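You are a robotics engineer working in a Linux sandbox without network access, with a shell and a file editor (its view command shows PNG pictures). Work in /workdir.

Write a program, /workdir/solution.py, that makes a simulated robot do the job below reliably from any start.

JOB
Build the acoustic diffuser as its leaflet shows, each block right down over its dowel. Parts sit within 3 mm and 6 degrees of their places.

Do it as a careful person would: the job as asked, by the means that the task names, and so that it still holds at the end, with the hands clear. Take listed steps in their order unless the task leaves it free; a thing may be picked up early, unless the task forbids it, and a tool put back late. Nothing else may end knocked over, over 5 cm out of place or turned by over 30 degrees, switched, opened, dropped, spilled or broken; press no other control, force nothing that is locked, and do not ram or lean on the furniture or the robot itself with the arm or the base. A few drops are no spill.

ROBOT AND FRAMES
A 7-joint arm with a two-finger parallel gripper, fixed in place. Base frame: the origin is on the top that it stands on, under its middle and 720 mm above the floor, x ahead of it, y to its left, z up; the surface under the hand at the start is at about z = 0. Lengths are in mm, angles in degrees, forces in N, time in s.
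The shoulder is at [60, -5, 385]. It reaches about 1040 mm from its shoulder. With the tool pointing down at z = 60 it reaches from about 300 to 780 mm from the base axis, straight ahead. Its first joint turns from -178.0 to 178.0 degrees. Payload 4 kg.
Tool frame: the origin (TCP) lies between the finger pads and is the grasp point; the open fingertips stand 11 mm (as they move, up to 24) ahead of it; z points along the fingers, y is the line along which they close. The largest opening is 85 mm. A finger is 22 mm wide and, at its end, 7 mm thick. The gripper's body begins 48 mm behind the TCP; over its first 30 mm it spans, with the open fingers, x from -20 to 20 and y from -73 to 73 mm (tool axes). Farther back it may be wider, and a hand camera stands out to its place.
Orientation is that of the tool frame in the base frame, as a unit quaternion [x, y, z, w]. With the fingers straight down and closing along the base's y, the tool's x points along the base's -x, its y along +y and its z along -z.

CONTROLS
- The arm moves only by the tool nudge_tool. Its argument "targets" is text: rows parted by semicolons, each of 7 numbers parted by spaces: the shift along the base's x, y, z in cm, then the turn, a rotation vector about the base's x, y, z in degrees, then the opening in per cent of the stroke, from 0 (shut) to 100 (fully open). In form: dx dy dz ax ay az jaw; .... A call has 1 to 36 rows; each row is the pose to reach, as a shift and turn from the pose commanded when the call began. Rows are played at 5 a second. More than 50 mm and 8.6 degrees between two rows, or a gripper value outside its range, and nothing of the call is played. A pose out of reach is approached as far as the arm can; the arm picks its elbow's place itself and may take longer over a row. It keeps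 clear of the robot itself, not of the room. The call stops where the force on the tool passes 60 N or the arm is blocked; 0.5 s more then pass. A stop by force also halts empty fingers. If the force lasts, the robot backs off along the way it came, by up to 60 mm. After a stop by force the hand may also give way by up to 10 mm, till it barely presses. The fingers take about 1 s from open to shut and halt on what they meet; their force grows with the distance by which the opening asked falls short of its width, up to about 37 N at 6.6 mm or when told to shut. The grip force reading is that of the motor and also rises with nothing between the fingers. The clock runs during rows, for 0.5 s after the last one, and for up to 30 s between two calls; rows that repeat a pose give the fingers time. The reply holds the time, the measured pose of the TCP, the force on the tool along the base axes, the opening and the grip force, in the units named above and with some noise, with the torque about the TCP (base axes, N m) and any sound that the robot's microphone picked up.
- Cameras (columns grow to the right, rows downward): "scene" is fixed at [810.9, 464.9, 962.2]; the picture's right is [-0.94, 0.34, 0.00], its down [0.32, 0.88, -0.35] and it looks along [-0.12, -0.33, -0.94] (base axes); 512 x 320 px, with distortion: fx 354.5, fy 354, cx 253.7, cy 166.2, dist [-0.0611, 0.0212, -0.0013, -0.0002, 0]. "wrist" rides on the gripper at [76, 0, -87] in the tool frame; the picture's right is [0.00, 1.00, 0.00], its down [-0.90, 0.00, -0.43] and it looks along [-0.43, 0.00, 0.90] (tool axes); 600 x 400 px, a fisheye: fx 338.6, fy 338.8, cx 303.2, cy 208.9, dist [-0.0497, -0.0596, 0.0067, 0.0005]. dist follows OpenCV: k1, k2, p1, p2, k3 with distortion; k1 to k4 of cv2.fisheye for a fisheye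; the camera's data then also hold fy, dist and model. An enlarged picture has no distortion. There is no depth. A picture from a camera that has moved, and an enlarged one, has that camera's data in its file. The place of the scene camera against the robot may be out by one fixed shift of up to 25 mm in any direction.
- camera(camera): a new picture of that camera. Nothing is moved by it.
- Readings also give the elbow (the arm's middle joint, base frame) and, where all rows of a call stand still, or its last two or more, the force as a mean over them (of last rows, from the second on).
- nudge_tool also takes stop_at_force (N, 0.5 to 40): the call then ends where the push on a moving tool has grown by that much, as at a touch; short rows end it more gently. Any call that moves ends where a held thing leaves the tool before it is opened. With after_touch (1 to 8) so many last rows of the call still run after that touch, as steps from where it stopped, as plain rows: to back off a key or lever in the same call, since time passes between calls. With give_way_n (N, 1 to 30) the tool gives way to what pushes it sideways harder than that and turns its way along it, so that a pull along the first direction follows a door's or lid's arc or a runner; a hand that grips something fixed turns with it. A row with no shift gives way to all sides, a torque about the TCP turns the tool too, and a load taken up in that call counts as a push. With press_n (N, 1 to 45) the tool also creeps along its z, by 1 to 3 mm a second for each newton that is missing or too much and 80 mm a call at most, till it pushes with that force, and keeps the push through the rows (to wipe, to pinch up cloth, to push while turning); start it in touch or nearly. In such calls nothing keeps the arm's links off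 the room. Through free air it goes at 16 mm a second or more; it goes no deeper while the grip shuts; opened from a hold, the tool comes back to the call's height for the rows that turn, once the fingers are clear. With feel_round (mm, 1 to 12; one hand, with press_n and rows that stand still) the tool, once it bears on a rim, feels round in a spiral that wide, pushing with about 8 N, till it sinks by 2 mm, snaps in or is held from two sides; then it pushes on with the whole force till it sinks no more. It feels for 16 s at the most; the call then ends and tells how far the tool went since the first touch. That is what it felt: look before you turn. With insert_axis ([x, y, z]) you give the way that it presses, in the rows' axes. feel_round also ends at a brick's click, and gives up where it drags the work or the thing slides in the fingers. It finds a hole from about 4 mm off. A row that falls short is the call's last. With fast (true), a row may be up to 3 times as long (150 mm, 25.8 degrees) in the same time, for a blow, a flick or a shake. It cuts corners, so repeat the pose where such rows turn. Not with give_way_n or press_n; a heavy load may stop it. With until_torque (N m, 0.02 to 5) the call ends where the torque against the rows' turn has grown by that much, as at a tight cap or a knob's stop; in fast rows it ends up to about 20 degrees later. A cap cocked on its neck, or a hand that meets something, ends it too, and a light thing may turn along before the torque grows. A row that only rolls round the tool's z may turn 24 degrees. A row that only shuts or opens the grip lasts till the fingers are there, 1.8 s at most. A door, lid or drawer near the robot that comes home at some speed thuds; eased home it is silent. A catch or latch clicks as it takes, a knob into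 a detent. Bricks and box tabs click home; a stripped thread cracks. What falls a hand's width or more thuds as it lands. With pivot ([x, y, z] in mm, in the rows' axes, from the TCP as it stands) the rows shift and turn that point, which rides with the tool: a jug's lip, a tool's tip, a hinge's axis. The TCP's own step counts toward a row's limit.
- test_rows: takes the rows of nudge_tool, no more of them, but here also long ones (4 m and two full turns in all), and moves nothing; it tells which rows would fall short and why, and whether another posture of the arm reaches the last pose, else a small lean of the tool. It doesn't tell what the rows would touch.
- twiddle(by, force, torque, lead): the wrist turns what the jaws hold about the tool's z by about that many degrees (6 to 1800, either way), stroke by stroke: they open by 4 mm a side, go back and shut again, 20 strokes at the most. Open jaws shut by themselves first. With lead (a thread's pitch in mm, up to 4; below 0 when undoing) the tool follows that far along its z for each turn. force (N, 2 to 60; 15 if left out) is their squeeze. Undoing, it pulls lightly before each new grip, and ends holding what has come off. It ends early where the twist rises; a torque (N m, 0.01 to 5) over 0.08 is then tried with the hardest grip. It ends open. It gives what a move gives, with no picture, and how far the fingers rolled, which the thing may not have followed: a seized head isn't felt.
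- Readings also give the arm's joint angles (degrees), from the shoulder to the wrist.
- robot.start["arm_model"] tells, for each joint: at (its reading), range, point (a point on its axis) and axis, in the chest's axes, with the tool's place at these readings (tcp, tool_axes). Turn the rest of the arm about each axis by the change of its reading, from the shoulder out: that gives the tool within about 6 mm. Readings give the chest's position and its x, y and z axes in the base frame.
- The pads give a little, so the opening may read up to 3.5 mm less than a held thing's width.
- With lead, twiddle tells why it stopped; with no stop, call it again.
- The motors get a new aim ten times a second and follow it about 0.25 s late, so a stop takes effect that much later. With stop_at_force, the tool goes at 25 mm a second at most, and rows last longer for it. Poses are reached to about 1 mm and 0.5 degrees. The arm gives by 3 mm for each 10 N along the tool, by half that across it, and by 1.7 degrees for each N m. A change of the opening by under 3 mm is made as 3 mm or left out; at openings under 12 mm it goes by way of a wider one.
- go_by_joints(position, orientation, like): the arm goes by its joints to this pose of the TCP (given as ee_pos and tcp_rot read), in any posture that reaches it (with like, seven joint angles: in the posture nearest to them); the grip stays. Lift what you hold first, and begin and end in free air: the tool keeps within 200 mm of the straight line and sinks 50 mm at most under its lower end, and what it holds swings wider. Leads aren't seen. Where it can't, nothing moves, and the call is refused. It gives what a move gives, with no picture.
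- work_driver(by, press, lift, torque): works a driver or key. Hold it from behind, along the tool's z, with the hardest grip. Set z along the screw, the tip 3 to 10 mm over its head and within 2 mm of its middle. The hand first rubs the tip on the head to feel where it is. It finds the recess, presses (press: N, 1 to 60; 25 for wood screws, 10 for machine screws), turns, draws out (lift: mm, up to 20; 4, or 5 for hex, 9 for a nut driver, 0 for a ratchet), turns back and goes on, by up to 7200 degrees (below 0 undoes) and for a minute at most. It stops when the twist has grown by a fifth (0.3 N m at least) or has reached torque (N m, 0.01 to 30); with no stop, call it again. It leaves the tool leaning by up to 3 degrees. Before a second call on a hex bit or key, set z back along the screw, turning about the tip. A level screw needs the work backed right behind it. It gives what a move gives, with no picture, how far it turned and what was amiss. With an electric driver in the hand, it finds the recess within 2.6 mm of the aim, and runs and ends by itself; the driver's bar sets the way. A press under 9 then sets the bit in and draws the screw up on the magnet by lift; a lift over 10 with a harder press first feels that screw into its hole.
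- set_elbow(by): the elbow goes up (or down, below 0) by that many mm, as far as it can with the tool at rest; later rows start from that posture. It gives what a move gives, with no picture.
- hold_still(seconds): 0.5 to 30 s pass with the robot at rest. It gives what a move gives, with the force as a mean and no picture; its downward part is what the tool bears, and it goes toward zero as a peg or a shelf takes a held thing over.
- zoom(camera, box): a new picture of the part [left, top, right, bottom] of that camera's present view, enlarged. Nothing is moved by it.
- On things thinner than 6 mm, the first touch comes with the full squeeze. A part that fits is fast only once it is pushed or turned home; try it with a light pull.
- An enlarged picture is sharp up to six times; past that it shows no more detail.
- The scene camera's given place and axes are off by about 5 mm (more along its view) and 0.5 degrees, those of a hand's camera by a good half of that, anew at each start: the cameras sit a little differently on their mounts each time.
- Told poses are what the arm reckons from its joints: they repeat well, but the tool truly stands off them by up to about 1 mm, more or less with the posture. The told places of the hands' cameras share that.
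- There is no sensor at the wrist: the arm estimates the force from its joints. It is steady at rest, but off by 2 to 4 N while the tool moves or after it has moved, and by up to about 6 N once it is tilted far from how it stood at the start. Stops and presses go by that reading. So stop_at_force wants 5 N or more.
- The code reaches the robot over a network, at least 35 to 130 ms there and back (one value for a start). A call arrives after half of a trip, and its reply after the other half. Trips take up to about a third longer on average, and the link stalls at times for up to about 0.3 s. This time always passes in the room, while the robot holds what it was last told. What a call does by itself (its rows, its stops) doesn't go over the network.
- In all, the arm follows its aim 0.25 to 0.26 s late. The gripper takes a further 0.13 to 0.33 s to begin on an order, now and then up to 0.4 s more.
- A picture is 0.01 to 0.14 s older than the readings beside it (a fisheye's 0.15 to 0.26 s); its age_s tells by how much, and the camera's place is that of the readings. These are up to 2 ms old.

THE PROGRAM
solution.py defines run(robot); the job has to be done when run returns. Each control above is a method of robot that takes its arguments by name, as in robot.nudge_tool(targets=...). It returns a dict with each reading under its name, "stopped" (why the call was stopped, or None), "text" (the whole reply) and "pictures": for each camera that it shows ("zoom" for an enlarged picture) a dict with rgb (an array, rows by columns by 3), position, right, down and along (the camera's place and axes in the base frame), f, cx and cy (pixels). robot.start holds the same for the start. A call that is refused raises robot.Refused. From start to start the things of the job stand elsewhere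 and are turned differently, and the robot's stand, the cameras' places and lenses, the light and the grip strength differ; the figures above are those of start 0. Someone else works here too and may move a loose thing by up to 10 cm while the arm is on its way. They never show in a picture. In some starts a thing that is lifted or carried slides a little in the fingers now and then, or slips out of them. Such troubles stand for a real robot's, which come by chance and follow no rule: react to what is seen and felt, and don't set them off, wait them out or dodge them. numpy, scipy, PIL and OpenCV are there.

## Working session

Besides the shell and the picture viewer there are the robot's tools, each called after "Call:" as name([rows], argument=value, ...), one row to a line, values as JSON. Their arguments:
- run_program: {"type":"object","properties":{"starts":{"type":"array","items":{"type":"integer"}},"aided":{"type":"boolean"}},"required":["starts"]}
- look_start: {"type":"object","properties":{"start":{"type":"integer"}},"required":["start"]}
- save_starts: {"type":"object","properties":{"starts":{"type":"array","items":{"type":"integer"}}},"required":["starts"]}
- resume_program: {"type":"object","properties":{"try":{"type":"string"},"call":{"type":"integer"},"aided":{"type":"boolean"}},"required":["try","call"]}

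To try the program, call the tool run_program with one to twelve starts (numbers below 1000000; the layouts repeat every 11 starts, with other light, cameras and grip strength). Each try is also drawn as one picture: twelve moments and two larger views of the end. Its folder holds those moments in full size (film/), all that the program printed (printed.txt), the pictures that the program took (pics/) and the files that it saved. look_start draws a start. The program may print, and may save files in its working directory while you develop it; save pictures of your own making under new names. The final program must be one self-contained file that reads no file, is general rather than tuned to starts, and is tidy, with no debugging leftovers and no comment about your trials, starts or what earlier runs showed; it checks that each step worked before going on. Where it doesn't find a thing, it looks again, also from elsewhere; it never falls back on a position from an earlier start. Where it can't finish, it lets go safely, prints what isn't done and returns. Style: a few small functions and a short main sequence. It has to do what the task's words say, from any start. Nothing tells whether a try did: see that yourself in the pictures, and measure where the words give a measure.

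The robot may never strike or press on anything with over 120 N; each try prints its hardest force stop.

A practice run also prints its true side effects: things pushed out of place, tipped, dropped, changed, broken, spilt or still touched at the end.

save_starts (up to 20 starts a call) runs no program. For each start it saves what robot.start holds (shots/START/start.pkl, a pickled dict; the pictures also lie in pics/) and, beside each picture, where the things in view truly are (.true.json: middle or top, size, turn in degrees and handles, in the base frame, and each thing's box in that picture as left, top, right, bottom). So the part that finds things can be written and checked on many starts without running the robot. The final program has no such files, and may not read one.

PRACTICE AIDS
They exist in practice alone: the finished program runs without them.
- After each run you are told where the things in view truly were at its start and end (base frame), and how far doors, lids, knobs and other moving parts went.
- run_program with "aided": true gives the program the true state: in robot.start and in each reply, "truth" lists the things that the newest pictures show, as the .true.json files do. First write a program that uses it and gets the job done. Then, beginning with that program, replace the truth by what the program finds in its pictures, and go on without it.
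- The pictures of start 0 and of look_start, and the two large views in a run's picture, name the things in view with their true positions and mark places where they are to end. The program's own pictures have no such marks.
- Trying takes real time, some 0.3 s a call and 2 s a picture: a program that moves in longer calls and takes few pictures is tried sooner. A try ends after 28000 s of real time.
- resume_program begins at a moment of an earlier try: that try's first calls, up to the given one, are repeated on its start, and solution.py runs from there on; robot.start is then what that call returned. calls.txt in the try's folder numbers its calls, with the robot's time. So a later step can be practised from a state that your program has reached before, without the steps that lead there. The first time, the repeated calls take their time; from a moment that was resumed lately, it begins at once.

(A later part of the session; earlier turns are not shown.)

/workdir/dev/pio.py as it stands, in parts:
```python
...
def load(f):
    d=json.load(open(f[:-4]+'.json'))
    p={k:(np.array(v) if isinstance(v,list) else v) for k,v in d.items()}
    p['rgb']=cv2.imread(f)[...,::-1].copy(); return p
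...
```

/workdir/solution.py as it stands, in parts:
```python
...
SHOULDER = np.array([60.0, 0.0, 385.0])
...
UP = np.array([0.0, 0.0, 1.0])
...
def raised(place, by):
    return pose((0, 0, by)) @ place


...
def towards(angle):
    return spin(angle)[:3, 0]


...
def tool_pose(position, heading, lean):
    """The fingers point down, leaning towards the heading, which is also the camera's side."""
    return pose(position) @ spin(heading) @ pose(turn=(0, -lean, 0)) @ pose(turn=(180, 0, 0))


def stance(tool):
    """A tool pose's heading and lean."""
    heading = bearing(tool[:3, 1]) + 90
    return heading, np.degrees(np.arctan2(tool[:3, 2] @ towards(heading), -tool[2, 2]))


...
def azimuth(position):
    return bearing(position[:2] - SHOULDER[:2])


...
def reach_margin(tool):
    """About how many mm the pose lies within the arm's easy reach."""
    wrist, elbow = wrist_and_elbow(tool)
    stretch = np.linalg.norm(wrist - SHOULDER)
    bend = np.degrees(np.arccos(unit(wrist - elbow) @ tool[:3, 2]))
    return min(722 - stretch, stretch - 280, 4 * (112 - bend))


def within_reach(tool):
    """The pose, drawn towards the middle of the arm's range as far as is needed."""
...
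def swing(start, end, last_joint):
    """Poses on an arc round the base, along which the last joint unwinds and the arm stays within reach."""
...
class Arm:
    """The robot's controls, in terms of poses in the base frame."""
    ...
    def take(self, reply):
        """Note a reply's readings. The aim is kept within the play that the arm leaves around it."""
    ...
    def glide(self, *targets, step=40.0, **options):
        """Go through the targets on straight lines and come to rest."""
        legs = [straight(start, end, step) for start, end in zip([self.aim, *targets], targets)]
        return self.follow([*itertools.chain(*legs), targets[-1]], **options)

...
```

Call:
run_program(starts=[14,15,17,19,21], aided=true)

```text
start 14: the program ran to its end; ended at 385 s after 204 calls; force stops 0; side effects: none; picture: runs/014_start14/film.png
truly, at the start (base frame, mm): diffuser board middle [637.0, 147.0, 17.0], turned 134.0 degrees; short diffuser block middle [764.0, 202.0, 15.0], turned 156.0 degrees; short diffuser block middle [733.0, 293.0, 15.0], turned -34.0 degrees; short diffuser block middle [841.0, 121.0, 15.0], turned 163.0 degrees; low diffuser block middle [747.0, 429.0, 28.0], turned 126.0 degrees; low diffuser block middle [734.0, 30.0, 28.0], turned 89.0 degrees; low diffuser block middle [455.0, 204.0, 28.0], turned 158.0 degrees; medium diffuser block middle [542.0, 284.0, 40.0], turned 137.0 degrees; medium diffuser block middle [786.0, -25.0, 40.0], turned 142.0 degrees; medium diffuser block middle [506.0, 239.0, 40.0], turned 138.0 degrees; tall diffuser block middle [673.0, -18.0, 53.0], turned 166.0 degrees; tall diffuser block middle [389.0, 275.0, 53.0], turned 116.0 degrees; tall diffuser block middle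 [725.0, -87.0, 53.0], turned 124.0 degrees; diffuser leaflet middle [466.0, -40.0, 133.0], turned 137.0 degrees
truly, at the end (base frame, mm): diffuser board middle [637.0, 147.0, 17.0], turned 134.0 degrees; short diffuser block middle [700.0, 127.0, 35.0], turned 134.0 degrees; short diffuser block middle [590.0, 184.0, 35.0], turned -45.0 degrees; short diffuser block middle [617.0, 100.0, 35.0], turned -136.0 degrees; low diffuser block middle [562.0, 156.0, 48.0], turned 135.0 degrees; low diffuser block middle [645.0, 183.0, 48.0], turned 134.0 degrees; low diffuser block middle [644.0, 359.0, 19.0], turned 122.0 degrees; medium diffuser block middle [542.0, 284.0, 40.0], turned 137.0 degrees; medium diffuser block middle [786.0, -25.0, 40.0], turned 142.0 degrees; medium diffuser block middle [506.0, 239.0, 40.0], turned 138.0 degrees; tall diffuser block middle [673.0, -18.0, 53.0], turned 166.0 degrees; tall diffuser block middle [389.0, 275.0, 53.0], turned 116.0 degrees; tall diffuser block middle [725.0, -87.0, 53.0], turned 124.0 degrees; diffuser leaflet middle [466.0, -41.0, 133.0], turned 137.0 degrees

start 15: the program ran to its end; ended at 704 s after 373 calls; force stops 0; side effects: none; picture: runs/014_start15/film.png
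truly, at the start (base frame, mm): diffuser board middle [602.0, 112.0, 17.0], turned 57.0 degrees; short diffuser block middle [804.0, 110.0, 15.0], turned 124.0 degrees; short diffuser block middle [694.0, 279.0, 15.0], turned -55.0 degrees; short diffuser block middle [855.0, -5.0, 15.0], turned 117.0 degrees; low diffuser block middle [670.0, 354.0, 28.0], turned 153.0 degrees; low diffuser block middle [746.0, 31.0, 28.0], turned 120.0 degrees; low diffuser block middle [511.0, 373.0, 28.0], turned 155.0 degrees; medium diffuser block middle [554.0, 272.0, 40.0], turned 147.0 degrees; medium diffuser block middle [773.0, -63.0, 40.0], turned -101.0 degrees; medium diffuser block middle [468.0, 175.0, 40.0], turned 148.0 degrees; tall diffuser block middle [648.0, -61.0, 53.0], turned 133.0 degrees; tall diffuser block middle [382.0, 257.0, 53.0], turned -83.0 degrees; tall diffuser block middle [700.0, -33.0, 53.0], turned 136.0 degrees; diffuser leaflet middle [432.0, -70.0, 133.0], turned 135.0 degrees
truly, at the end (base frame, mm): diffuser board middle [602.0, 112.0, 17.0], turned 58.0 degrees; short diffuser block middle [627.0, 166.0, 35.0], turned -122.0 degrees; short diffuser block middle [598.0, 46.0, 35.0], turned -33.0 degrees; short diffuser block middle [553.0, 121.0, 35.0], turned -32.0 degrees; low diffuser block middle [639.0, 112.0, 48.0], turned 58.0 degrees; low diffuser block middle [595.0, 187.0, 48.0], turned -122.0 degrees; low diffuser block middle [585.0, 100.0, 48.0], turned 58.0 degrees; medium diffuser block middle [532.0, 88.0, 60.0], turned -33.0 degrees; medium diffuser block middle [606.0, 133.0, 60.0], turned -33.0 degrees; medium diffuser block middle [619.0, 79.0, 60.0], turned 148.0 degrees; tall diffuser block middle [660.0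, 145.0, 73.0], turned 148.0 degrees; tall diffuser block middle [573.0, 154.0, 73.0], turned -123.0 degrees; tall diffuser block middle [564.0, 67.0, 73.0], turned 147.0 degrees; diffuser leaflet middle [432.0, -71.0, 133.0], turned 135.0 degrees

start 17: the program ran to its end; ended at 432 s after 265 calls; force stops 0; side effects: none; picture: runs/014_start17/film.png
truly, at the start (base frame, mm): diffuser board middle [636.0, 178.0, 17.0], turned 50.0 degrees; short diffuser block middle [532.0, 362.0, 15.0], turned -163.0 degrees; short diffuser block middle [406.0, 315.0, 15.0], turned -112.0 degrees; short diffuser block middle [616.0, 376.0, 15.0], turned -142.0 degrees; low diffuser block middle [355.0, 75.0, 28.0], turned -112.0 degrees; low diffuser block middle [678.0, 333.0, 28.0], turned -126.0 degrees; low diffuser block middle [418.0, 26.0, 28.0], turned -168.0 degrees; medium diffuser block middle [421.0, 227.0, 40.0], turned -129.0 degrees; medium diffuser block middle [773.0, 378.0, 40.0], turned 70.0 degrees; medium diffuser block middle [531.0, 50.0, 40.0], turned 148.0 degrees; tall diffuser block middle [740.0, 287.0, 53.0], turned -129.0 degrees; tall diffuser block middle [484.0, -34.0, 53.0], turned 48.0 degrees; tall diffuser block middle [775.0, 239.0, 53.0], turned -140.0 degrees
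truly, at the end (base frame, mm): diffuser board middle [636.0, 178.0, 17.0], turned 50.0 degrees; short diffuser block middle [587.0, 193.0, 35.0], turned -130.0 degrees; short diffuser block middle [668.0, 227.0, 35.0], turned -40.0 degrees; short diffuser block middle [622.0, 113.0, 35.0], turned -40.0 degrees; low diffuser block middle [672.0, 173.0, 48.0], turned -40.0 degrees; low diffuser block middle [638.0, 253.0, 48.0], turned -130.0 degrees; low diffuser block middle [617.0, 168.0, 48.0], turned -130.0 degrees; medium diffuser block middle [562.0, 164.0, 60.0], turned -40.0 degrees; medium diffuser block middle [647.0, 143.0, 60.0], turned 50.0 degrees; medium diffuser block middle [642.0, 198.0, 60.0], turned 140.0 degrees; tall diffuser block middle [612.0, 223.0, 73.0], turned -130.0 degrees; tall diffuser block middle [697.0, 202.0, 73.0], turned 140.0 degrees; tall diffuser block middle [592.0, 138.0, 73.0], turned 140.0 degrees; diffuser leaflet middle [775.0, 24.0, 133.0], turned -137.0 degrees

start 19: the program ran to its end; ended at 528 s after 317 calls; force stops 0; side effects: none; picture: runs/014_start19/film.png
truly, at the start (base frame, mm): diffuser board middle [679.0, 166.0, 17.0], turned 45.0 degrees; short diffuser block middle [847.0, 81.0, 15.0], turned 144.0 degrees; short diffuser block middle [703.0, 334.0, 15.0], turned -167.0 degrees; short diffuser block middle [833.0, -28.0, 15.0], turned 100.0 degrees; low diffuser block middle [605.0, 418.0, 28.0], turned 70.0 degrees; low diffuser block middle [729.0, 19.0, 28.0], turned -121.0 degrees; low diffuser block middle [537.0, 376.0, 28.0], turned 156.0 degrees; medium diffuser block middle [479.0, 112.0, 40.0], turned 158.0 degrees; medium diffuser block middle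 [749.0, -59.0, 40.0], turned 123.0 degrees; medium diffuser block middle [519.0, 258.0, 40.0], turned 120.0 degrees; tall diffuser block middle [639.0, -43.0, 53.0], turned 155.0 degrees; tall diffuser block middle [366.0, 198.0, 53.0], turned 162.0 degrees; tall diffuser block middle [721.0, -121.0, 53.0], turned 136.0 degrees; diffuser leaflet middle [423.0, -59.0, 133.0], turned 136.0 degrees
truly, at the end (base frame, mm): diffuser board middle [679.0, 166.0, 17.0], turned 45.0 degrees; short diffuser block middle [660.0, 103.0, 35.0], turned -135.0 degrees; short diffuser block middle [715.0, 213.0, 35.0], turned -135.0 degrees; short diffuser block middle [632.0, 185.0, 35.0], turned 135.0 degrees; low diffuser block middle [660.0, 158.0, 48.0], turned -45.0 degrees; low diffuser block middle [687.0, 241.0, 48.0], turned -135.0 degrees; low diffuser block middle [715.0, 158.0, 48.0], turned 135.0 degrees; medium diffuser block middle [687.0, 186.0, 60.0], turned -135.0 degrees; medium diffuser block middle [687.0, 130.0, 60.0], turned -45.0 degrees; medium diffuser block middle [604.0, 158.0, 60.0], turned 135.0 degrees; tall diffuser block middle [632.0, 130.0, 73.0], turned 135.0 degrees; tall diffuser block middle [742.0, 186.0, 73.0], turned 135.0 degrees; tall diffuser block middle [660.0, 213.0, 73.0], turned 135.0 degrees; diffuser leaflet middle [423.0, -59.0, 133.0], turned 136.0 degrees

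start 21: the program ran to its end; ended at 485 s after 282 calls; force stops 0; side effects: none; picture: runs/014_start21/film.png
truly, at the start (base frame, mm): diffuser board middle [539.0, 238.0, 17.0], turned -151.0 degrees; short diffuser block middle [609.0, 408.0, 15.0], turned -140.0 degrees; short diffuser block middle [417.0, 125.0, 15.0], turned 131.0 degrees; short diffuser block middle [583.0, 465.0, 15.0], turned -121.0 degrees; low diffuser block middle [346.0, 101.0, 28.0], turned -128.0 degrees; low diffuser block middle [702.0, 333.0, 28.0], turned -32.0 degrees; low diffuser block middle [441.0, 64.0, 28.0], turned -151.0 degrees; medium diffuser block middle [604.0, 89.0, 40.0], turned -142.0 degrees; medium diffuser block middle [750.0, 388.0, 40.0], turned -96.0 degrees; medium diffuser block middle [555.0, 22.0, 40.0], turned 154.0 degrees; tall diffuser block middle [716.0, 162.0, 53.0], turned -146.0 degrees; tall diffuser block middle [483.0, 2.0, 53.0], turned 111.0 degrees; tall diffuser block middle [779.0, 316.0, 53.0], turned -149.0 degrees
truly, at the end (base frame, mm): diffuser board middle [539.0, 238.0, 17.0], turned -151.0 degrees; short diffuser block middle [492.0, 203.0, 35.0], turned 119.0 degrees; short diffuser block middle [579.0, 207.0, 35.0], turned 29.0 degrees; short diffuser block middle [575.0, 294.0, 35.0], turned -61.0 degrees; low diffuser block middle [507.0, 256.0, 48.0], turned -61.0 degrees; low diffuser block middle [560.0, 240.0, 48.0], turned 29.0 degrees; low diffuser block middle [511.0, 169.0, 48.0], turned -151.0 degrees; medium diffuser block middle [613.0, 225.0, 60.0], turned -151.0 degrees; medium diffuser block middle [526.0, 222.0, 60.0], turned -61.0 degrees; medium diffuser block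 middle [541.0, 275.0, 60.0], turned -151.0 degrees; tall diffuser block middle [545.0, 188.0, 73.0], turned 119.0 degrees; tall diffuser block middle [473.0, 237.0, 73.0], turned -151.0 degrees; tall diffuser block middle [594.0, 259.0, 73.0], turned 119.0 degrees; diffuser leaflet middle [808.0, 34.0, 133.0], turned -135.0 degrees
```

```bash
cd /workdir; cat runs/014_start14/log.txt | grep -v "align err\|board True\|hold True" | cut -c1-230 | tail -60; for s in 15 17 19 21; do echo == $s; grep -v "align err\|board True\|hold True\|feel\|admit True\|INSERT\|PLACED\|PICK" runs/014_start$s/log.txt | cut -c1-220; done
```

```text
    [154 250s] approach True miss [-1.12 -0.96  0.65  0.05 -0.36 -0.38] stance [125.32  28.  ] roll 100 J [44.7, 46.1, 67.7, 84.6, 123.8, -102.4, -28.8]
    [155 250s] gone ['medium(539.1,284.8,40.3/-43 tilt 0)'] new [] moved [] doubted ['medium(539.1,284.8,40.3/-43 tilt 0)']
    [155 250s] suspects low 400 [[556.0, 67.0, 46.0]]
    [156 258s] approach False miss [ 20.71  17.47  13.08  44.91  -5.99 -45.19] stance [-82.32  48.  ] roll -113 J [85.2, 96.9, 134.4, 109.5, 95.0, -92.8, -175.3]
    [158 260s] approach False miss [-184.79  -70.65   64.97    2.29   33.78  -22.34] stance [-52.32 -12.  ] roll -49 J [57.4, 89.8, 138.3, 92.7, 90.2, -116.1, -175.3]
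    [160 265s] approach True miss [-0.78 -0.92  0.27  0.08  0.54 -0.47] stance [67.68 48.  ] roll 85 J [-7.3, 53.7, 70.0, 99.3, 109.7, -114.5, -19.4]
    [161 265s] suspects low 40 [[556.0, 63.0, 30.0]]
    [161 265s] fallen m 0.94 low(558.0,60.9,18.5/-37 tilt 90) err [-1.02  0.93 -0.46] truetilt 90
    [161 265s] admit False [ -2.39  83.89  -2.49 -47.69  81.01  47.67]
    [161 265s] suspects medium 400 [[520.0, 259.0, 62.0]]
    [162 279s] approach False miss [ 48.54  37.19  -0.27  -2.82  11.67 -24.79] stance [-60.65 -12.  ] roll -76 J [43.4, 71.7, 114.6, 76.3, 104.0, -117.5, -175.5]
    [164 280s] approach False miss [234.04  96.56 212.05  -1.88 -42.47   3.84] stance [-30.65  48.  ] roll -83 J [51.3, 76.2, 122.3, 83.4, 101.5, -117.4, -175.5]
    [166 285s] approach True miss [-0.62  0.09 -0.25  0.22 -0.58  0.47] stance [ 89.35 -12.  ] roll 49 J [61.1, 62.4, 77.2, 35.0, 128.3, -110.9, -113.0]
    [167 285s] suspects medium 40 [[524.0, 263.0, 30.0]]
    [167 285s] fallen m 0.37 medium(521.6,252.6,20.1/-44 tilt 94) err [ 15.61  13.64 -19.86] truetilt 0
    [168 298s] approach True miss [-0.6   0.31 -0.77  0.09 -0.59  0.25] stance [90.39 28.  ] roll 45 J [79.8, 38.5, 78.7, 105.0, 112.4, -78.6, -71.6]
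    [170 302s] approach True miss [ 0.7   0.69 -0.42  0.35 -0.15  0.17] stance [25.32 28.  ] roll -0 J [102.0, 44.3, 130.8, 138.7, 118.6, -70.1, -99.4]
    [171 302s] ends low(557.5,61.7,18.3/38 tilt 90) depth/facing/scale [-0.    0.25  0.68] faith 0.25  err [-1.47  1.66 -0.75] truetilt 90
    [172 305s] approach True miss [ 0.86  0.51 -0.11  0.41 -0.12  0.35] stance [-39.76  28.  ] roll -45 J [67.0, 67.9, 111.7, 105.6, 114.3, -75.6, -173.7]
    [175 309s] gone [] new [] moved [] doubted ['medium(505.6,239.4,40.2/-42 tilt 0)']
    [175 309s] suspects medium 400 [[516.0, 263.0, 46.0], [544.0, 287.0, 70.0]]
    [176 314s] approach False miss [-34.16 -39.32  18.84  -0.4   20.85 -46.88] stance [-59.37 -12.  ] roll -77 J [53.9, 74.7, 117.1, 66.9, 93.4, -110.3, -175.4]
    [178 318s] approach True miss [ 0.54  0.09  1.29 -0.24  0.43 -0.47] stance [60.63 48.  ] roll 46 J [30.3, 31.5, 70.0, 134.2, 101.2, -82.7, -29.8]
    [180 322s] approach True miss [ 0.64  1.27  0.4   0.02  0.07 -0.46] stance [120.63 -12.  ] roll 77 J [75.3, 54.8, 72.3, 56.2, 140.3, -94.7, -80.2]
    [181 322s] suspects medium 40 [[540.0, 287.0, 70.0]]
    [181 322s] fallen m 0.95 medium(540.5,285.3,40.4/47 tilt 0) err [-1.48  1.34  0.39] truetilt 0
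    [181 322s] admit False [145.34 -35.72 -20.2    0.02   0.07 -87.53]
[181 322s] MAKE_WAY ['low(557.7,62.0,17.0/100 tilt 90)']
[181 322s] PICK low(557.7,62.0,17.0/-80 tilt 90) lean 0 roll 9 grip [22.94  0.   43.  ] blean -90 err [-1.29  1.97 -2.  ] truetilt 90
    [182 336s] approach True miss [ 0.6  -0.06  0.7  -0.4   0.05 -0.37] stance [15.4   0.28] roll 9 J [44.0, 65.9, 76.2, 98.5, 111.2, -76.1, -115.5]
    [187 343s] feel True z 42.1 short 0.7 F [-0.7  1.4 -1.5]
[189 345s] SET_DOWN
    [190 351s] approach True miss [ 0.34  0.82  0.39 -0.48  0.29 -0.12] stance [121.31   0.4 ] roll 91 J [46.4, 73.0, 60.2, 43.4, 122.5, -83.2, -68.0]
    [192 351s] board False [-0.  0. -0. -0.  0.  0.] m [0.95 0.17]
    [194 357s] feel False z 19.2 short 10.6 F [-0.8 -1.3  0. ]
[196 360s] LEFT low(643.2,357.7,19.0/58 tilt 90)
[196 360s] MAKE_WAY ['low(643.2,357.7,19.0/58 tilt 90)']
[196 360s] PICK low(643.2,357.7,19.0/-134 tilt 90) lean -30 roll -89 grip [-19.87   0.    38.97] blean 60 err [-0.79 -1.27 -0.  ] truetilt 90
    [197 366s] approach False miss [ -9.35  50.67 -17.27 -30.79  11.85 -73.12] stance [-58.48 -30.  ] roll -89 J [40.4, 80.8, 81.6, 24.4, 102.6, -110.6, -175.3]
[197 366s] TROUBLE in travel: the arm was stopped on its way
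[197 366s] MAKE_WAY ['low(643.2,357.7,19.0/-134 tilt 90)']
[197 366s] PICK low(643.2,357.7,19.0/-134 tilt 90) lean -30 roll -87 grip [-28.53   0.    59.47] blean 60 err [-0.79 -1.27 -0.  ] truetilt 90
    [198 370s] approach False miss [-23.91  56.57  -0.83 -30.24  12.18 -70.63] stance [-58.48 -30.  ] roll -87 J [42.1, 81.5, 87.0, 28.0, 98.3, -112.0, -175.4]
[198 370s] TROUBLE in travel: the arm was stopped on its way
[198 370s] MAKE_WAY ['low(643.2,357.7,19.0/-134 tilt 90)']
[198 370s] PICK low(643.2,357.7,19.0/-134 tilt 90) lean -30 roll -89 grip [-19.87   0.    38.97] blean 60 err [-0.79 -1.27 -0.  ] truetilt 90
    [199 373s] approach False miss [-10.11  57.08 -18.45 -30.11  12.26 -70.18] stance [-58.48 -30.  ] roll -89 J [42.3, 82.1, 89.7, 28.6, 95.7, -112.7, -175.4]
[199 373s] TROUBLE in travel: the arm was stopped on its way
[199 373s] MAKE_WAY ['low(643.2,357.7,19.0/-134 tilt 90)']
[199 373s] PICK low(643.2,357.7,19.0/-134 tilt 90) lean -30 roll -87 grip [-28.53   0.    59.47] blean 60 err [-0.79 -1.27 -0.  ] truetilt 90
    [200 377s] approach False miss [-24.15  58.05  -0.34 -29.36  11.96 -69.9 ] stance [-58.48 -30.  ] roll -87 J [42.7, 82.0, 89.6, 30.2, 95.6, -112.5, -174.8]
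[200 377s] TROUBLE in travel: the arm was stopped on its way
[200 377s] MAKE_WAY ['low(643.2,357.7,19.0/-134 tilt 90)']
[200 377s] PICK low(643.2,357.7,19.0/-134 tilt 90) lean -30 roll -89 grip [-19.87   0.    38.97] blean 60 err [-0.79 -1.27 -0.  ] truetilt 90
    [201 380s] approach False miss [-11.1   59.04 -17.76 -29.25  11.95 -69.31] stance [-58.48 -30.  ] roll -89 J [43.0, 82.7, 92.7, 30.6, 92.7, -113.5, -175.1]
[201 380s] TROUBLE in travel: the arm was stopped on its way
Not done, 7 blocks are not set: the arm was stopped on its way.
    [203 385s] approach True miss [ 0.88 -0.1  -1.34 -0.62  0.03 -0.02] stance [14.35 28.  ] roll 0 J [59.4, 66.4, 106.0, 97.1, 92.8, -85.7, -123.5]
    TRUE tilted low di [644.0, 359.0, 19.0] 122.0 90
END cpu 87
== 15
    [12 18s] gone [] new 9 moved [] doubted []
    [12 18s] gone [] new ['low(511.9,375.4,27.6/-25 tilt 0)', 'low(671.3,356.7,27.1/-26 tilt 0)'] moved [] doubted []
    [12 18s] gone [] new ['tall(381.7,257.8,51.2/7 tilt 0)'] moved [] doubted []
    [29 50s] ends short(596.9,46.7,34.8/-32 tilt 0) depth/facing/scale [-0.01  0.88  3.09] faith 1.88  err [-0.05  0.67 -0.16] truetilt 0
    [46 77s] ends short(628.1,165.5,34.3/147 tilt 0) depth/facing/scale [-0.05  0.93  2.91] faith 1.93  err [ 1.09 -0.54 -0.72] truetilt 0
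    [63 106s] ends short(552.8,121.3,34.2/-123 tilt 0) depth/facing/scale [-0.02  0.98  2.56] faith 1.98  err [-0.25  0.34 -0.83] truetilt 0
    [83 140s] ends low(585.1,100.5,47.7/-32 tilt 0) depth/facing/scale [-0.01  0.87  2.27] faith 1.87  err [ 0.08  0.45 -0.34] truetilt 0
    [87 146s] ends low(670.0,353.0,26.0/63 tilt 0) depth/facing/scale [0.08 0.88 1.75] faith 1.40  err [-0.03 -0.96 -2.04] truetilt 0
    [103 174s] ends low(639.1,112.2,47.5/-32 tilt 0) depth/facing/scale [-0.    0.86  2.56] faith 1.86  err [ 0.11  0.16 -0.45] truetilt 0
    [126 208s] ends low(595.5,186.0,47.9/148 tilt 0) depth/facing/scale [-0.02  0.87  2.92] faith 1.87  err [ 1.47 -1.03 -0.08] truetilt 0
    [130 215s] gone [] new [] moved [] doubted ['medium(468.9,174.7,39.8/-33 tilt 0)']
    [135 223s] STOP stopped in row 4: the held thing left the tool; the commanded pose is now the measured one pos [553.6, 270.2, 204.6] F [-0.8, 3.1, 0.3] open 7.6 J [13.2, 48.5, -29.4, 77.4, 25.3, 60.1, 10.3]
[137 226s] TROUBLE in move: the block slipped out of the fingers
[137 226s] SURVEY True True True ['medium'] [554.13 270.25 162.14]
    [144 240s] suspects medium 400 [[550.0, 270.0, 62.0], [550.0, 270.0, 70.0]]
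    [150 255s] suspects medium 40 [[550.0, 270.0, 62.0]]
    [150 255s] fallen m 0.91 medium(551.8,271.6,40.9/57 tilt 0) err [ 0.79 -0.39  0.92] truetilt 0
    [150 255s] admit False [ 87.63 120.92 -20.08  -0.16  -0.24  -0.35]
    [154 272s] gone [] new [] moved [] doubted ['medium(468.7,174.6,39.6/-32 tilt 0)']
    [172 304s] ends medium(532.2,88.1,60.2/-123 tilt 0) depth/facing/scale [-0.11  0.88  2.72] faith 1.88  err [0.17 0.11 0.2 ] truetilt 0
    [193 336s] ends medium(618.2,79.4,59.8/-32 tilt 0) depth/facing/scale [-0.03  0.88  2.56] faith 1.88  err [ 0.24  0.41 -0.23] truetilt 0
    [215 372s] ends medium(606.5,133.1,60.1/58 tilt 0) depth/facing/scale [-0.17  0.93  2.57] faith 1.93  err [0.49 0.1  0.07] truetilt 0
    [224 386s] STOP stopped in row 4: the held thing left the tool; the commanded pose is now the measured one pos [382.3, 257.3, 240.1] F [0.0, 0.4, -0.1] open 14.8 J [21.2, 27.9, -24.1, 107.0, 15.0, 47.8, -45.8]
[226 389s] TROUBLE in move: the block slipped out of the fingers
[226 389s] SURVEY True True True ['tall'] [382.44 257.87 184.42]
    TRUE tilted tall d [448.0, 281.0, 19.0] -79.0 90
    [233 404s] suspects tall 400 [[438.0, 278.0, 94.0]]
    [239 422s] suspects tall 40 [[442.0, 278.0, 30.0]]
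    [239 422s] fallen m 0.83 tall(448.4,280.9,20.3/-51 tilt 90) err [ 0.42 -0.06  1.34] truetilt 90
    [239 422s] ends tall(448.4,280.9,20.3/-51 tilt 90) depth/facing/scale [0.92 0.33 1.79] faith 0.33  err [ 0.42 -0.06  1.34] truetilt 90
    [239 422s] admit False [  3.26 211.87  -0.76  36.26  84.42 -36.59]
    [260 470s] ends tall(660.1,143.9,72.3/58 tilt 1) depth/facing/scale [0.02 0.88 2.69] faith 1.88  err [ 0.14 -1.11 -0.74] truetilt 0
    [269 484s] STOP stopped in row 4: the held thing left the tool; the commanded pose is now the measured one pos [699.3, -32.1, 230.0] F [0.8, 0.7, 0.2] open 0.0 J [-10.4, 55.3, -19.7, 53.3, 17.0, 73.5, -49.6]
[271 487s] TROUBLE in move: the block slipped out of the fingers
[271 487s] SURVEY True True True ['tall'] [700.3  -31.96 174.68]
    [278 502s] ends tall(447.8,281.9,18.0/-64 tilt 90) depth/facing/scale [-0.01  0.25  0.56] faith 0.58  err [-0.23  0.92 -0.95] truetilt 90
    [278 502s] suspects tall 400 [[700.0, -32.0, 102.0]]
    [284 520s] suspects tall 40 [[700.0, -32.0, 94.0]]
    [284 520s] fallen m 0.92 tall(699.8,-32.9,53.2/47 tilt 0) err [-0.21  0.13  0.22] truetilt 0
    [284 520s] admit False [ -11.35 -167.94  -19.66   -0.08   -0.02  -10.65]
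    [293 549s] STOP stopped in row 5: the held thing left the tool; the commanded pose is now the measured one pos [695.8, -29.8, 251.1] F [-0.2, 0.4, 1.2] open 0.0 J [-10.1, 53.9, -19.6, 52.1, 16.4, 76.2, -49.4]
[295 552s] TROUBLE in move: the block slipped out of the fingers
[295 552s] SURVEY True True True ['tall'] [695.56 -28.88 195.8 ]
    [302 566s] suspects tall 400 [[700.0, -33.0, 86.0], [700.0, -33.0, 94.0]]
    [308 583s] suspects tall 40 [[700.0, -33.0, 94.0]]
    [308 583s] fallen m 0.97 tall(700.4,-31.8,53.3/46 tilt 0) err [-0.59  0.24  0.27] truetilt 0
    [308 583s] admit False [ -10.74 -167.96  -19.99   -0.05   -0.06  -11.48]
    [331 629s] ends tall(564.1,67.7,72.2/-33 tilt 0) depth/facing/scale [-0.01  0.88  2.5 ] faith 1.88  err [ 0.06  0.68 -0.8 ] truetilt 0
[331 629s] MAKE_WAY ['tall(448.0,282.6,18.1/-2 tilt 90)']
    [333 637s] ends tall(448.1,281.0,19.2/96 tilt 90) depth/facing/scale [-0.01  0.38  1.54] faith 0.96  err [0.08 0.04 0.19] truetilt 90
    [335 638s] ends tall(448.2,281.0,19.4/6 tilt 90) depth/facing/scale [-0.01  0.55  1.98] faith 1.51  err [0.24 0.01 0.36] truetilt 90
[339 646s] SET_DOWN
    [340 654s] approach True miss [ 0.54 -0.08 -0.04  0.17 -0.03  0.2 ] stance [39.8 60.2] roll 0 J [7.2, 65.4, -44.4, 132.9, 168.4, 70.9, -137.3]
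    [342 654s] board False [-0.  0.  0.  0.  0. -0.] m [0. 0.]
[346 661s] LEFT tall(512.0,375.3,52.5/40 tilt 0)
    [370 699s] ends tall(573.4,154.2,72.4/-33 tilt 0) depth/facing/scale [-0.    0.86  1.77] faith 1.86  err [ 0.38  0.2  -0.62] truetilt 0
END cpu 109
== 17
    [12 18s] gone [] new 10 moved [] doubted []
    [12 18s] gone [] new ['medium(532.4,49.5,40.4/-32 tilt 0)'] moved [] doubted []
    [12 18s] gone [] new ['tall(484.5,-34.4,51.6/-42 tilt 0)'] moved [] doubted []
    [29 51s] ends short(668.1,227.7,35.6/140 tilt 1) depth/facing/scale [-0.16  0.87  3.09] faith 1.87  err [1.09 0.72 0.58] truetilt 0
    [46 77s] ends short(587.4,193.1,35.0/50 tilt 0) depth/facing/scale [-0.01  0.86  2.57] faith 1.86  err [0.41 0.13 0.02] truetilt 0
    [64 107s] ends short(621.6,112.7,35.4/49 tilt 0) depth/facing/scale [-0.01  0.86  2.57] faith 1.86  err [-0.42 -0.31  0.38] truetilt 0
    [84 138s] ends low(672.2,172.5,47.7/50 tilt 0) depth/facing/scale [-0.02  0.85  2.76] faith 1.85  err [ 0.24 -0.47 -0.29] truetilt 0
    [105 173s] ends low(617.2,169.0,47.3/-40 tilt 0) depth/facing/scale [-0.12  0.86  2.36] faith 1.86  err [ 0.18  0.99 -0.72] truetilt 0
    [128 204s] ends low(637.8,253.6,47.8/-40 tilt 0) depth/facing/scale [-0.07  0.87  2.77] faith 1.87  err [-0.15  0.61 -0.19] truetilt 0
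    [150 241s] ends medium(562.5,164.3,60.0/140 tilt 1) depth/facing/scale [-0.01  0.85  3.18] faith 1.85  err [0.51 0.31 0.04] truetilt 0
    [170 273s] ends medium(642.2,197.8,60.0/50 tilt 0) depth/facing/scale [0.   0.86 2.59] faith 1.86  err [ 0.2  -0.23  0.01] truetilt 0
    [193 310s] ends medium(647.1,143.4,59.2/50 tilt 1) depth/facing/scale [-0.01  0.99  2.36] faith 1.99  err [ 0.07  0.4  -0.79] truetilt 0
    [216 350s] ends tall(697.4,202.0,72.4/52 tilt 0) depth/facing/scale [-0.01  0.86  2.77] faith 1.86  err [ 0.41 -0.01 -0.62] truetilt 0
    [241 389s] ends tall(612.4,223.7,72.2/-40 tilt 0) depth/facing/scale [0.01 0.95 2.14] faith 1.95  err [ 0.38  0.71 -0.83] truetilt 0
    [262 426s] ends tall(591.9,138.7,72.3/-40 tilt 0) depth/facing/scale [-0.01  0.95  2.55] faith 1.95  err [-0.07  0.68 -0.66] truetilt 0
END cpu 45
== 19
    [12 16s] gone [] new 8 moved [] doubted []
    [12 16s] gone [] new ['low(605.5,418.2,26.5/-20 tilt 0)', 'medium(519.0,258.9,39.5/30 tilt 0)'] moved [] doubted []
    [12 16s] gone [] new ['low(536.3,376.7,26.6/-24 tilt 0)', 'tall(364.3,198.6,51.4/-18 tilt 0)'] moved [] doubted []
    [29 47s] ends short(714.8,212.8,35.7/45 tilt 1) depth/facing/scale [-0.11  0.93  2.64] faith 1.93  err [-0.17 -0.24  0.69] truetilt 0
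[41 64s] TROUBLE in insert: the block has slid too far in the fingers
[41 64s] SET_DOWN
[48 81s] LEFT short(450.2,287.6,15.0/-24 tilt 0)
    [65 104s] ends short(631.5,184.8,35.7/45 tilt 1) depth/facing/scale [-0.05  0.88  2.51] faith 1.88  err [-0.49 -0.25  0.71] truetilt 0
    [82 129s] ends short(659.4,101.9,35.3/45 tilt 0) depth/facing/scale [0.   0.98 2.48] faith 1.98  err [-0.56 -0.14  0.26] truetilt 0
    [86 135s] ends low(535.6,374.5,26.5/66 tilt 0) depth/facing/scale [0.11 0.87 1.81] faith 1.11  err [-1.38 -1.53 -1.51] truetilt 0
    [102 159s] ends low(714.5,157.9,48.5/45 tilt 0) depth/facing/scale [-0.14  0.87  2.75] faith 1.87  err [-0.45 -0.15  0.51] truetilt 0
    [125 195s] ends low(659.2,157.8,47.2/-45 tilt 0) depth/facing/scale [-0.01  0.86  2.34] faith 1.86  err [-0.78 -0.21 -0.8 ] truetilt 0
    [145 223s] ends low(686.8,241.1,47.9/-45 tilt 0) depth/facing/scale [-0.01  0.86  2.85] faith 1.86  err [-0.18  0.11 -0.14] truetilt 0
    [168 258s] ends medium(603.5,156.8,60.0/45 tilt 1) depth/facing/scale [-0.1   0.87  2.76] faith 1.87  err [-0.51 -1.2   0.04] truetilt 0
    [188 290s] ends medium(686.6,185.0,61.1/45 tilt 1) depth/facing/scale [-0.03  0.87  2.57] faith 1.87  err [-0.45 -1.02  1.12] truetilt 0
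    [197 304s] STOP stopped in row 4: the held thing left the tool; the commanded pose is now the measured one pos [747.0, -59.5, 214.5] F [0.0, -0.2, -1.0] open 6.1 J [-6.8, 64.0, -7.3, 34.8, 7.0, 81.2, 35.5]
[199 307s] TROUBLE in move: the block slipped out of the fingers
[199 307s] SURVEY True True True ['medium'] [747.62 -59.89 171.55]
    TRUE tilted medium [710.0, -1.0, 19.0] -56.0 90
    [206 321s] suspects medium 400 [[712.0, -4.0, 46.0]]
    [212 334s] suspects medium 40 [[712.0, -4.0, 30.0]]
    [212 334s] fallen m 0.89 medium(710.1,-1.7,19.8/-146 tilt 90) err [ 0.15 -0.7   0.82] truetilt 90
    [212 334s] ends medium(710.1,-1.7,19.8/-146 tilt 90) depth/facing/scale [-0.06  0.42  2.  ] faith 0.42  err [ 0.15 -0.7   0.82] truetilt 90
    [212 334s] admit False [ -83.83 -147.1    -0.58   11.76  121.59  122.01]
[212 334s] MAKE_WAY ['medium(710.1,-1.7,19.8/-146 tilt 90)']
[220 359s] SET_DOWN
[227 377s] LEFT medium(507.6,244.0,40.0/119 tilt 0)
    [248 413s] ends medium(686.9,129.8,60.4/45 tilt 1) depth/facing/scale [-0.17  0.88  2.15] faith 1.88  err [-0.13 -0.17  0.36] truetilt 0
    [269 447s] ends tall(631.7,130.0,72.5/-45 tilt 0) depth/facing/scale [-0.02  0.86  2.55] faith 1.86  err [-0.34 -0.04 -0.54] truetilt 0
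    [292 485s] ends tall(659.3,213.1,72.5/-45 tilt 0) depth/facing/scale [-0.    0.86  2.21] faith 1.86  err [-0.67  0.11 -0.53] truetilt 0
    [314 523s] ends tall(741.7,185.2,72.8/45 tilt 0) depth/facing/scale [-0.12  0.92  2.5 ] faith 1.92  err [-0.3  -0.82 -0.18] truetilt 0
END cpu 67
== 21
    [12 18s] gone [] new 6 moved [] doubted []
    [12 18s] gone [] new 4 moved [] doubted []
    [12 18s] gone [] new ['medium(555.7,22.3,39.3/-26 tilt 0)', 'tall(484.2,2.1,50.8/21 tilt 0)'] moved [] doubted []
    [29 49s] ends short(575.0,294.0,34.8/29 tilt 1) depth/facing/scale [-0.08  0.88  2.92] faith 1.88  err [ 0.04 -0.04 -0.15] truetilt 0
    [46 75s] ends short(491.5,202.5,35.0/-61 tilt 1) depth/facing/scale [-0.03  0.89  3.18] faith 1.89  err [-0.52 -0.48  0.01] truetilt 0
    [64 107s] ends short(579.0,207.2,35.5/30 tilt 0) depth/facing/scale [0.01 0.96 2.66] faith 1.96  err [0.04 1.18 0.45] truetilt 0
    [87 141s] ends low(506.9,256.3,46.6/29 tilt 0) depth/facing/scale [-0.05  0.88  2.57] faith 1.88  err [-0.13  0.28 -1.44] truetilt 0
    [91 147s] gone [] new [] moved [] doubted ['medium(555.1,23.0,39.3/-26 tilt 0)']
    [109 174s] ends low(510.6,168.8,47.3/-61 tilt 1) depth/facing/scale [0.   0.87 3.07] faith 1.87  err [-0.43 -0.17 -0.69] truetilt 0
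    [111 180s] gone [] new [] moved [] doubted ['medium(749.0,389.6,38.6/-5 tilt 0)']
    [113 182s] gone [] new [] moved [] doubted ['medium(749.0,389.6,38.6/-5 tilt 0)']
    [130 209s] ends low(559.4,240.8,47.1/119 tilt 0) depth/facing/scale [0.01 1.   2.48] faith 2.00  err [-0.55  0.79 -0.93] truetilt 0
    [150 241s] ends medium(613.0,225.3,59.8/29 tilt 1) depth/facing/scale [-0.09  0.87  2.83] faith 1.87  err [-0.03  0.31 -0.16] truetilt 0
    [170 274s] ends medium(541.3,275.3,60.2/29 tilt 1) depth/facing/scale [-0.04  0.88  2.71] faith 1.88  err [0.28 0.3  0.17] truetilt 0
    [192 311s] ends medium(526.0,222.3,60.5/29 tilt 0) depth/facing/scale [-0.01  0.98  2.63] faith 1.98  err [-0.02  0.35  0.5 ] truetilt 0
    [213 348s] ends tall(472.3,237.3,72.1/120 tilt 0) depth/facing/scale [-0.07  0.87  2.97] faith 1.87  err [-0.71  0.27 -0.88] truetilt 0
    [234 386s] ends tall(543.8,187.3,72.7/-60 tilt 1) depth/facing/scale [0.01 0.88 2.43] faith 1.88  err [-1.15 -0.69 -0.29] truetilt 0
    [243 402s] STOP stopped in row 6: the held thing left the tool; the commanded pose is now the measured one pos [759.4, 310.4, 255.8] F [-1.4, -0.2, -1.1] open 0.0 J [31.2, 62.9, 29.3, 33.6, -28.0, 72.2, 8.3]
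[245 405s] TROUBLE in move: the block slipped out of the fingers
[245 405s] SURVEY True True True ['tall'] [763.28 312.28 198.08]
    [252 420s] suspects tall 400 [[775.0, 316.0, 62.0]]
    [258 432s] suspects tall 40 [[775.0, 316.0, 94.0]]
    [258 432s] fallen m 0.81 tall(778.6,317.9,52.2/31 tilt 0) err [-1.45  0.94 -0.76] truetilt 0
    [258 432s] admit False [-189.11   39.37  -21.32    0.03    0.12 -178.11]
    [279 478s] ends tall(593.7,259.5,72.3/-61 tilt 0) depth/facing/scale [-0.09  0.96  2.95] faith 1.96  err [-0.34  0.48 -0.7 ] truetilt 0
END cpu 55
```

```bash
cd /workdir && grep -v "align err\|board True\|hold True\|ends short" runs/014_start14/log.txt | cut -c1-230 | sed -n 20,62p; python3 - <<'EOF'
import pickle
C=pickle.load(open('/workdir/runs/014_start14/calls.pkl','rb'))
for n,k,r in C:
    if 125<n<156 and k!='zoom': print(n,r['ee_pos'],r['joint angles'],r['elbow'])
EOF
```

```text
    [63 93s] admit True [ -0.35   0.39  -0.07  -0.07   0.07 -90.15]
[63 93s] PLACED (1, 2)
[63 93s] PICK low(732.1,30.7,26.9/-1 tilt 0) lean -0 roll -3 grip [ 0.    0.   58.44] blean 0 err [-1.87  0.73 -1.12] truetilt 0
    [69 103s] feel True z 58.5 short 0.5 F [-1.5  1.2 -0.8]
[71 105s] INSERT (2, 0)
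    [72 107s] STOP stopped in row 6: the held thing left the tool; the commanded pose is now the measured one pos [721.6, 56.7, 205.3] F [-1.3, 1.6, -1.1] open 0.0 J [2.2, 59.6, -7.7, 46.2, 7.0, 74.6, -1.6]
    [72] heard: thud
[74 110s] TROUBLE in move: the block slipped out of the fingers
[74 110s] SURVEY True True True ['low'] [721.12  56.73 174.14]
    [81 125s] suspects low 400 [[725.0, 37.0, 46.0], [1093.0, -107.0, 142.0]]
    [86 143s] approach True miss [ 0.64  0.54 -0.09 -0.04  0.29  0.17] stance [33.16 48.  ] roll 42 J [-78.8, 44.8, -67.5, 118.3, 176.4, -13.6, -114.4]
    [87 143s] suspects low 40 [[725.0, 37.0, 54.0]]
    [87 143s] fallen m 0.78 low(725.8,38.0,28.4/-0 tilt 0) err [-1.22  0.99  0.36] truetilt 0
    [87 143s] admit False [-122.86    4.09  -19.69   -0.43    0.14 -135.  ]
[87 143s] PICK low(725.8,38.0,27.5/-0 tilt 0) lean 0 roll -4 grip [ 0.    0.   58.44] blean 0 err [-1.16  0.96 -0.5 ] truetilt 0
    [88 155s] approach True miss [0.26 0.26 0.14 0.   0.11 0.09] stance [-0.48  0.  ] roll -4 J [11.6, 62.6, 24.2, 48.6, 157.5, -72.2, -173.4]
    [93 162s] feel True z 57.3 short 0.4 F [-0.4  1.  -0.2]
[95 163s] INSERT (2, 0)
    [96 167s] approach True miss [-0.19  0.18 -0.06 -0.18  0.09  0.26] stance [44.31  0.02] roll 27 J [33.7, 58.0, 36.1, 67.5, 146.4, -64.4, -132.7]
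    [102 174s] feel True z 39.7 short 0.5 F [ 0.4  0.9 -2. ]
    [105 177s] feel False z 30.7 short 14.5 F [-2.1  0.9 -1.1]
    [111 184s] feel True z 20.4 short 3.6 F [-1.3  0.2  4.3]
    [114 187s] ends low(643.7,182.5,47.4/45 tilt 0) depth/facing/scale [-0.09  0.87  2.55] faith 1.87  err [-1.33 -0.51 -0.6 ] truetilt 0
    [114 187s] admit True [  0.12   0.96  -0.31   0.36   0.34 -89.77]
[114 187s] PLACED (2, 0)
[114 187s] PICK low(744.3,431.4,27.2/36 tilt 0) lean 20 roll 4 grip [-6.57  0.   61.04] blean 20 err [-2.67  2.42 -0.76] truetilt 0
    [115 191s] approach True miss [ 0.09 -0.24  1.16 -0.08  0.21 -0.07] stance [35.73 20.18] roll 4 J [41.7, 70.7, 39.3, 37.4, 135.7, -60.2, -160.6]
    [120 197s] feel True z 59.4 short 1.1 F [-1.6 -1.  -2.1]
[122 199s] INSERT (3, 2)
    [123 203s] approach True miss [-0.85  0.91  0.21 -0.02 -0.11  0.41] stance [44.44 20.2 ] roll 28 J [23.2, 38.9, 19.2, 110.0, 121.4, -27.6, -93.8]
    [128 208s] feel True z 39.5 short 1.0 F [-0.3  0.6 -1.8]
    [134 216s] feel True z 19.5 short 2.9 F [-3.6 -1.3  6.2]
    [137 218s] ends low(560.8,156.5,47.4/45 tilt 0) depth/facing/scale [-0.01  0.97  2.71] faith 1.97  err [-1.23  0.53 -0.63] truetilt 0
    [137 218s] admit True [  0.16  -0.13  -0.71  -0.05  -0.45 -89.84]
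[137 218s] PLACED (3, 2)
[137 218s] PICK low(452.8,203.9,28.0/69 tilt 0) lean 0 roll 41 grip [ 0.    0.   58.44] blean 0 err [-2.16 -0.08 -0.02] truetilt 0
    [138 221s] approach True miss [-0.16 -0.04  0.82 -0.19  0.35  0.2 ] stance [68.86  0.16] roll 41 J [48.7, 38.8, 32.3, 106.9, 149.7, -42.6, -110.6]
    [139 221s] gone [] new [] moved [] doubted ['medium(539.1,284.8,40.3/-43 tilt 0)']
    [141 223s] gone [] new [] moved [] doubted ['medium(539.1,284.8,40.3/-43 tilt 0)']
    [143 229s] feel True z 57.5 short 1.2 F [-0.6  1.4 -0.3]
[145 231s] INSERT (1, 1)
    [146 232s] STOP stopped in row 6: the held thing left the tool; the commanded pose is now the measured one pos [480.7, 198.4, 202.2] F [-1.1, 0.2, -1.7] open 18.4 J [48.0, 38.1, 35.7, 100.4, 151.8, -50.7, -114.7]
[148 235s] TROUBLE in move: the block slipped out of the fingers
127 [556.8, 151.2, 114.8] [18.5, 44.1, 12.4, 110.5, 113.0, -21.5, -83.8] [340.0, 88.1, 685.8]
128 [557.2, 150.5, 99.5] [15.7, 45.9, 8.3, 110.5, 110.9, -18.4, -80.7] [352.7, 77.1, 677.0]
130 [557.4, 150.8, 99.6] [16.6, 45.9, 9.1, 110.4, 111.6, -18.5, -81.7] [352.1, 80.9, 677.0]
131 [556.1, 150.7, 99.2] [16.5, 45.9, 8.9, 110.6, 111.4, -18.3, -81.5] [352.1, 80.9, 677.0]
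132 [557.1, 152.0, 99.2] [16.7, 46.0, 9.1, 110.4, 111.5, -18.5, -81.9] [352.1, 81.9, 676.9]
133 [557.2, 150.7, 99.1] [16.5, 46.0, 9.1, 110.4, 111.5, -18.5, -81.6] [351.9, 81.0, 677.1]
134 [556.9, 151.0, 79.7] [13.1, 48.4, 4.3, 110.4, 106.5, -14.9, -75.2] [368.1, 66.0, 663.9]
135 [556.6, 151.0, 79.6] [13.1, 48.4, 4.3, 110.5, 106.4, -14.9, -75.1] [368.1, 66.0, 663.9]
136 [556.9, 151.0, 121.4] [19.5, 43.3, 13.3, 110.6, 115.0, -21.9, -86.1] [334.9, 92.1, 690.0]
138 [453.0, 203.6, 168.1] [48.7, 38.8, 32.3, 106.9, 149.7, -42.6, -110.6] [241.0, 196.0, 709.9]
140 [453.9, 203.5, 102.5] [45.7, 46.3, 27.7, 108.3, 143.3, -34.2, -105.5] [278.0, 215.1, 673.1]
142 [454.2, 203.4, 85.4] [44.1, 48.1, 25.2, 108.4, 142.8, -31.6, -105.2] [290.1, 215.1, 663.9]
143 [454.5, 203.3, 57.5] [42.5, 51.4, 22.8, 108.2, 140.2, -28.2, -102.9] [308.2, 219.0, 645.0]
144 [454.4, 203.3, 57.5] [42.5, 51.4, 22.9, 108.2, 140.2, -28.2, -102.9] [307.1, 219.0, 645.0]
146 [480.7, 198.4, 202.2] [48.0, 38.1, 35.7, 100.4, 151.8, -50.7, -114.7] [240.2, 191.0, 714.1]
147 [480.3, 198.1, 202.0] [48.1, 38.1, 35.7, 100.5, 151.8, -50.6, -114.7] [240.2, 191.0, 714.1]
148 [481.0, 198.1, 247.3] [50.0, 34.3, 38.6, 97.5, 154.8, -57.1, -117.1] [220.2, 179.8, 730.0]
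149 [481.0, 197.9, 247.2] [50.0, 34.3, 38.6, 97.5, 154.8, -57.1, -117.1] [220.2, 179.8, 730.0]
150 [479.7, 197.9, 305.8] [69.9, 91.1, 138.2, 103.0, 100.8, -117.5, -175.4] [220.0, 389.1, 371.9]
152 [479.7, 197.9, 329.3] [77.5, 67.0, 120.0, 119.7, 98.3, -95.2, -106.1] [158.8, 377.0, 543.9]
154 [480.1, 197.8, 328.9] [44.7, 46.1, 67.7, 84.6, 123.8, -102.4, -28.8] [284.8, 209.0, 672.1]
```

```bash
cd /workdir && python3 - <<'EOF'
import pickle, json
s=pickle.load(open('shots/0/start.pkl','rb'))
print(s.keys()); print(json.dumps(s['arm_model'],indent=None))
EOF
```

```text
dict_keys(['stopped', 'text', 'time', 'ee_pos', 'tcp_rot', 'force', 'ft_torque', 'opening', 'grip_force', 'joint angles', 'elbow', 'chest position', 'chest axes', 'pictures', 'arm_model'])
{"at": [-1.79, 34.86, -39.03, 83.04, 22.5, 69.95, 140.14], "range": [[-175.0, 175.0], [-126.0, 126.0], [-175.0, 175.0], [2.0, 145.0], [-175.0, 175.0], [-117.0, 117.0], [-175.0, 175.0]], "point": [[60.0, 0.0, -128.3], [59.8, -5.4, 0.0], [179.8, -15.5, 172.7], [296.9, -14.2, 347.6], [444.1, 116.5, 278.7], [520.3, 180.5, 242.5], [520.4, 180.8, 75.1]], "axis": [[0.0, 0.0, 1.0], [0.0312, 0.9995, 0.0], [-0.5714, 0.0178, -0.8205], [-0.4922, 0.7926, 0.3599], [-0.7211, -0.6028, 0.3415], [-0.6413, 0.7673, 0.0003], [-0.001, -0.0012, 1.0]], "slides": [false, false, false, false, false, false, false], "tcp": [520.5, 181.0, -67.0], "tool_axes": [[-1.0, -0.0005, -0.001], [-0.0005, 1.0, 0.0012], [0.001, 0.0012, -1.0]]}
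```

```bash
cd /workdir && cat > tmp/test_joints.py <<'EOF'

def run(robot):
    np.set_printoptions(precision=1,suppress=True,linewidth=200)
    log=open('log.txt','w')
    class R:
        start=dict(robot.start); Refused=robot.Refused
        def __getattr__(s,k):
            def f(**kw):
                R.rep=getattr(robot,k)(**kw); return R.rep
            return f
    if 'wrist' not in robot.start['pictures']: R.start['pictures']=robot.camera(camera='wrist')['pictures']
    arm=Arm(R())
    def say(w): print(w,R.rep['time'],R.rep['ee_pos'],np.array(stance(arm.pose)),R.rep['joint angles'],R.rep['elbow'],R.rep['stopped'],file=log,flush=True)
    def neutral():
        top=within_reach(raised(arm.aim,450-arm.aim[2,3])); ok=arm.glide(top); say(f'up {ok}')
        goal=within_reach(tool_pose(top[:3,3],azimuth(top[:3,3]),15))
        try:
            rep=arm.robot.go_by_joints(position=goal[:3,3].tolist(),orientation=Rotation.from_matrix(goal[:3,:3]).as_quat().tolist(),like=[azimuth(goal[:3,3]),30,0,70,0,70,0])
            arm.aim=goal; arm.take(rep); say('joints')
        except robot.Refused as e: print('refused',e,file=log)
    neutral(); print(R.rep['text'],file=log)
    for r,az,rl,lean in ((600,30,0,60),(600,30,20,45),(500,30,-30,60),(700,30,60,60),(600,30,5,45),(450,30,0,35),(700,25,-10,60),(600,30,100,45),(500,30,0,-45),(600,30,90,-45),(450,40,-20,45)):
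        goal=tool_pose(SHOULDER*(1,1,0)+r*towards(az)+170*UP,az+rl,lean)
        print('---',r,az,rl,lean,reach_margin(goal),file=log)
        end=within_reach(raised(goal,100))
        ok=arm.glide(*swing(arm.aim,end,arm.last_joint)); say(f'arc {ok}')
        ok=arm.glide(within_reach(goal)); say(f'down {ok}')
        neutral()
EOF
cat src/[a-f]_*.py tmp/test_joints.py > solution.py
```

```text
(no output)
```

Call:
resume_program(try="014_start14", call=138, aided=true)

```text
start 14: the program ran to its end; ended at 369 s after 47 calls; force stops 0; side effects: none; picture: runs/015_start14/film.png
truly, at the start (base frame, mm): diffuser board middle [637.0, 147.0, 17.0], turned 134.0 degrees; short diffuser block middle [764.0, 202.0, 15.0], turned 156.0 degrees; short diffuser block middle [733.0, 293.0, 15.0], turned -34.0 degrees; short diffuser block middle [841.0, 121.0, 15.0], turned 163.0 degrees; low diffuser block middle [747.0, 429.0, 28.0], turned 126.0 degrees; low diffuser block middle [734.0, 30.0, 28.0], turned 89.0 degrees; low diffuser block middle [455.0, 204.0, 28.0], turned 158.0 degrees; medium diffuser block middle [542.0, 284.0, 40.0], turned 137.0 degrees; medium diffuser block middle [786.0, -25.0, 40.0], turned 142.0 degrees; medium diffuser block middle [506.0, 239.0, 40.0], turned 138.0 degrees; tall diffuser block middle [673.0, -18.0, 53.0], turned 166.0 degrees; tall diffuser block middle [389.0, 275.0, 53.0], turned 116.0 degrees; tall diffuser block middle [725.0, -87.0, 53.0], turned 124.0 degrees; diffuser leaflet middle [466.0, -40.0, 133.0], turned 137.0 degrees
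truly, at the end (base frame, mm): diffuser board middle [637.0, 147.0, 17.0], turned 134.0 degrees; short diffuser block middle [700.0, 127.0, 35.0], turned 134.0 degrees; short diffuser block middle [590.0, 184.0, 35.0], turned -45.0 degrees; short diffuser block middle [617.0, 100.0, 35.0], turned -136.0 degrees; low diffuser block middle [562.0, 156.0, 48.0], turned 135.0 degrees; low diffuser block middle [645.0, 183.0, 48.0], turned 134.0 degrees; low diffuser block middle [455.0, 204.0, 28.0], turned 158.0 degrees; medium diffuser block middle [542.0, 284.0, 40.0], turned 137.0 degrees; medium diffuser block middle [786.0, -25.0, 40.0], turned 142.0 degrees; medium diffuser block middle [506.0, 239.0, 40.0], turned 138.0 degrees; tall diffuser block middle [673.0, -18.0, 53.0], turned 166.0 degrees; tall diffuser block middle [389.0, 275.0, 53.0], turned 116.0 degrees; tall diffuser block middle [725.0, -87.0, 53.0], turned 124.0 degrees
```

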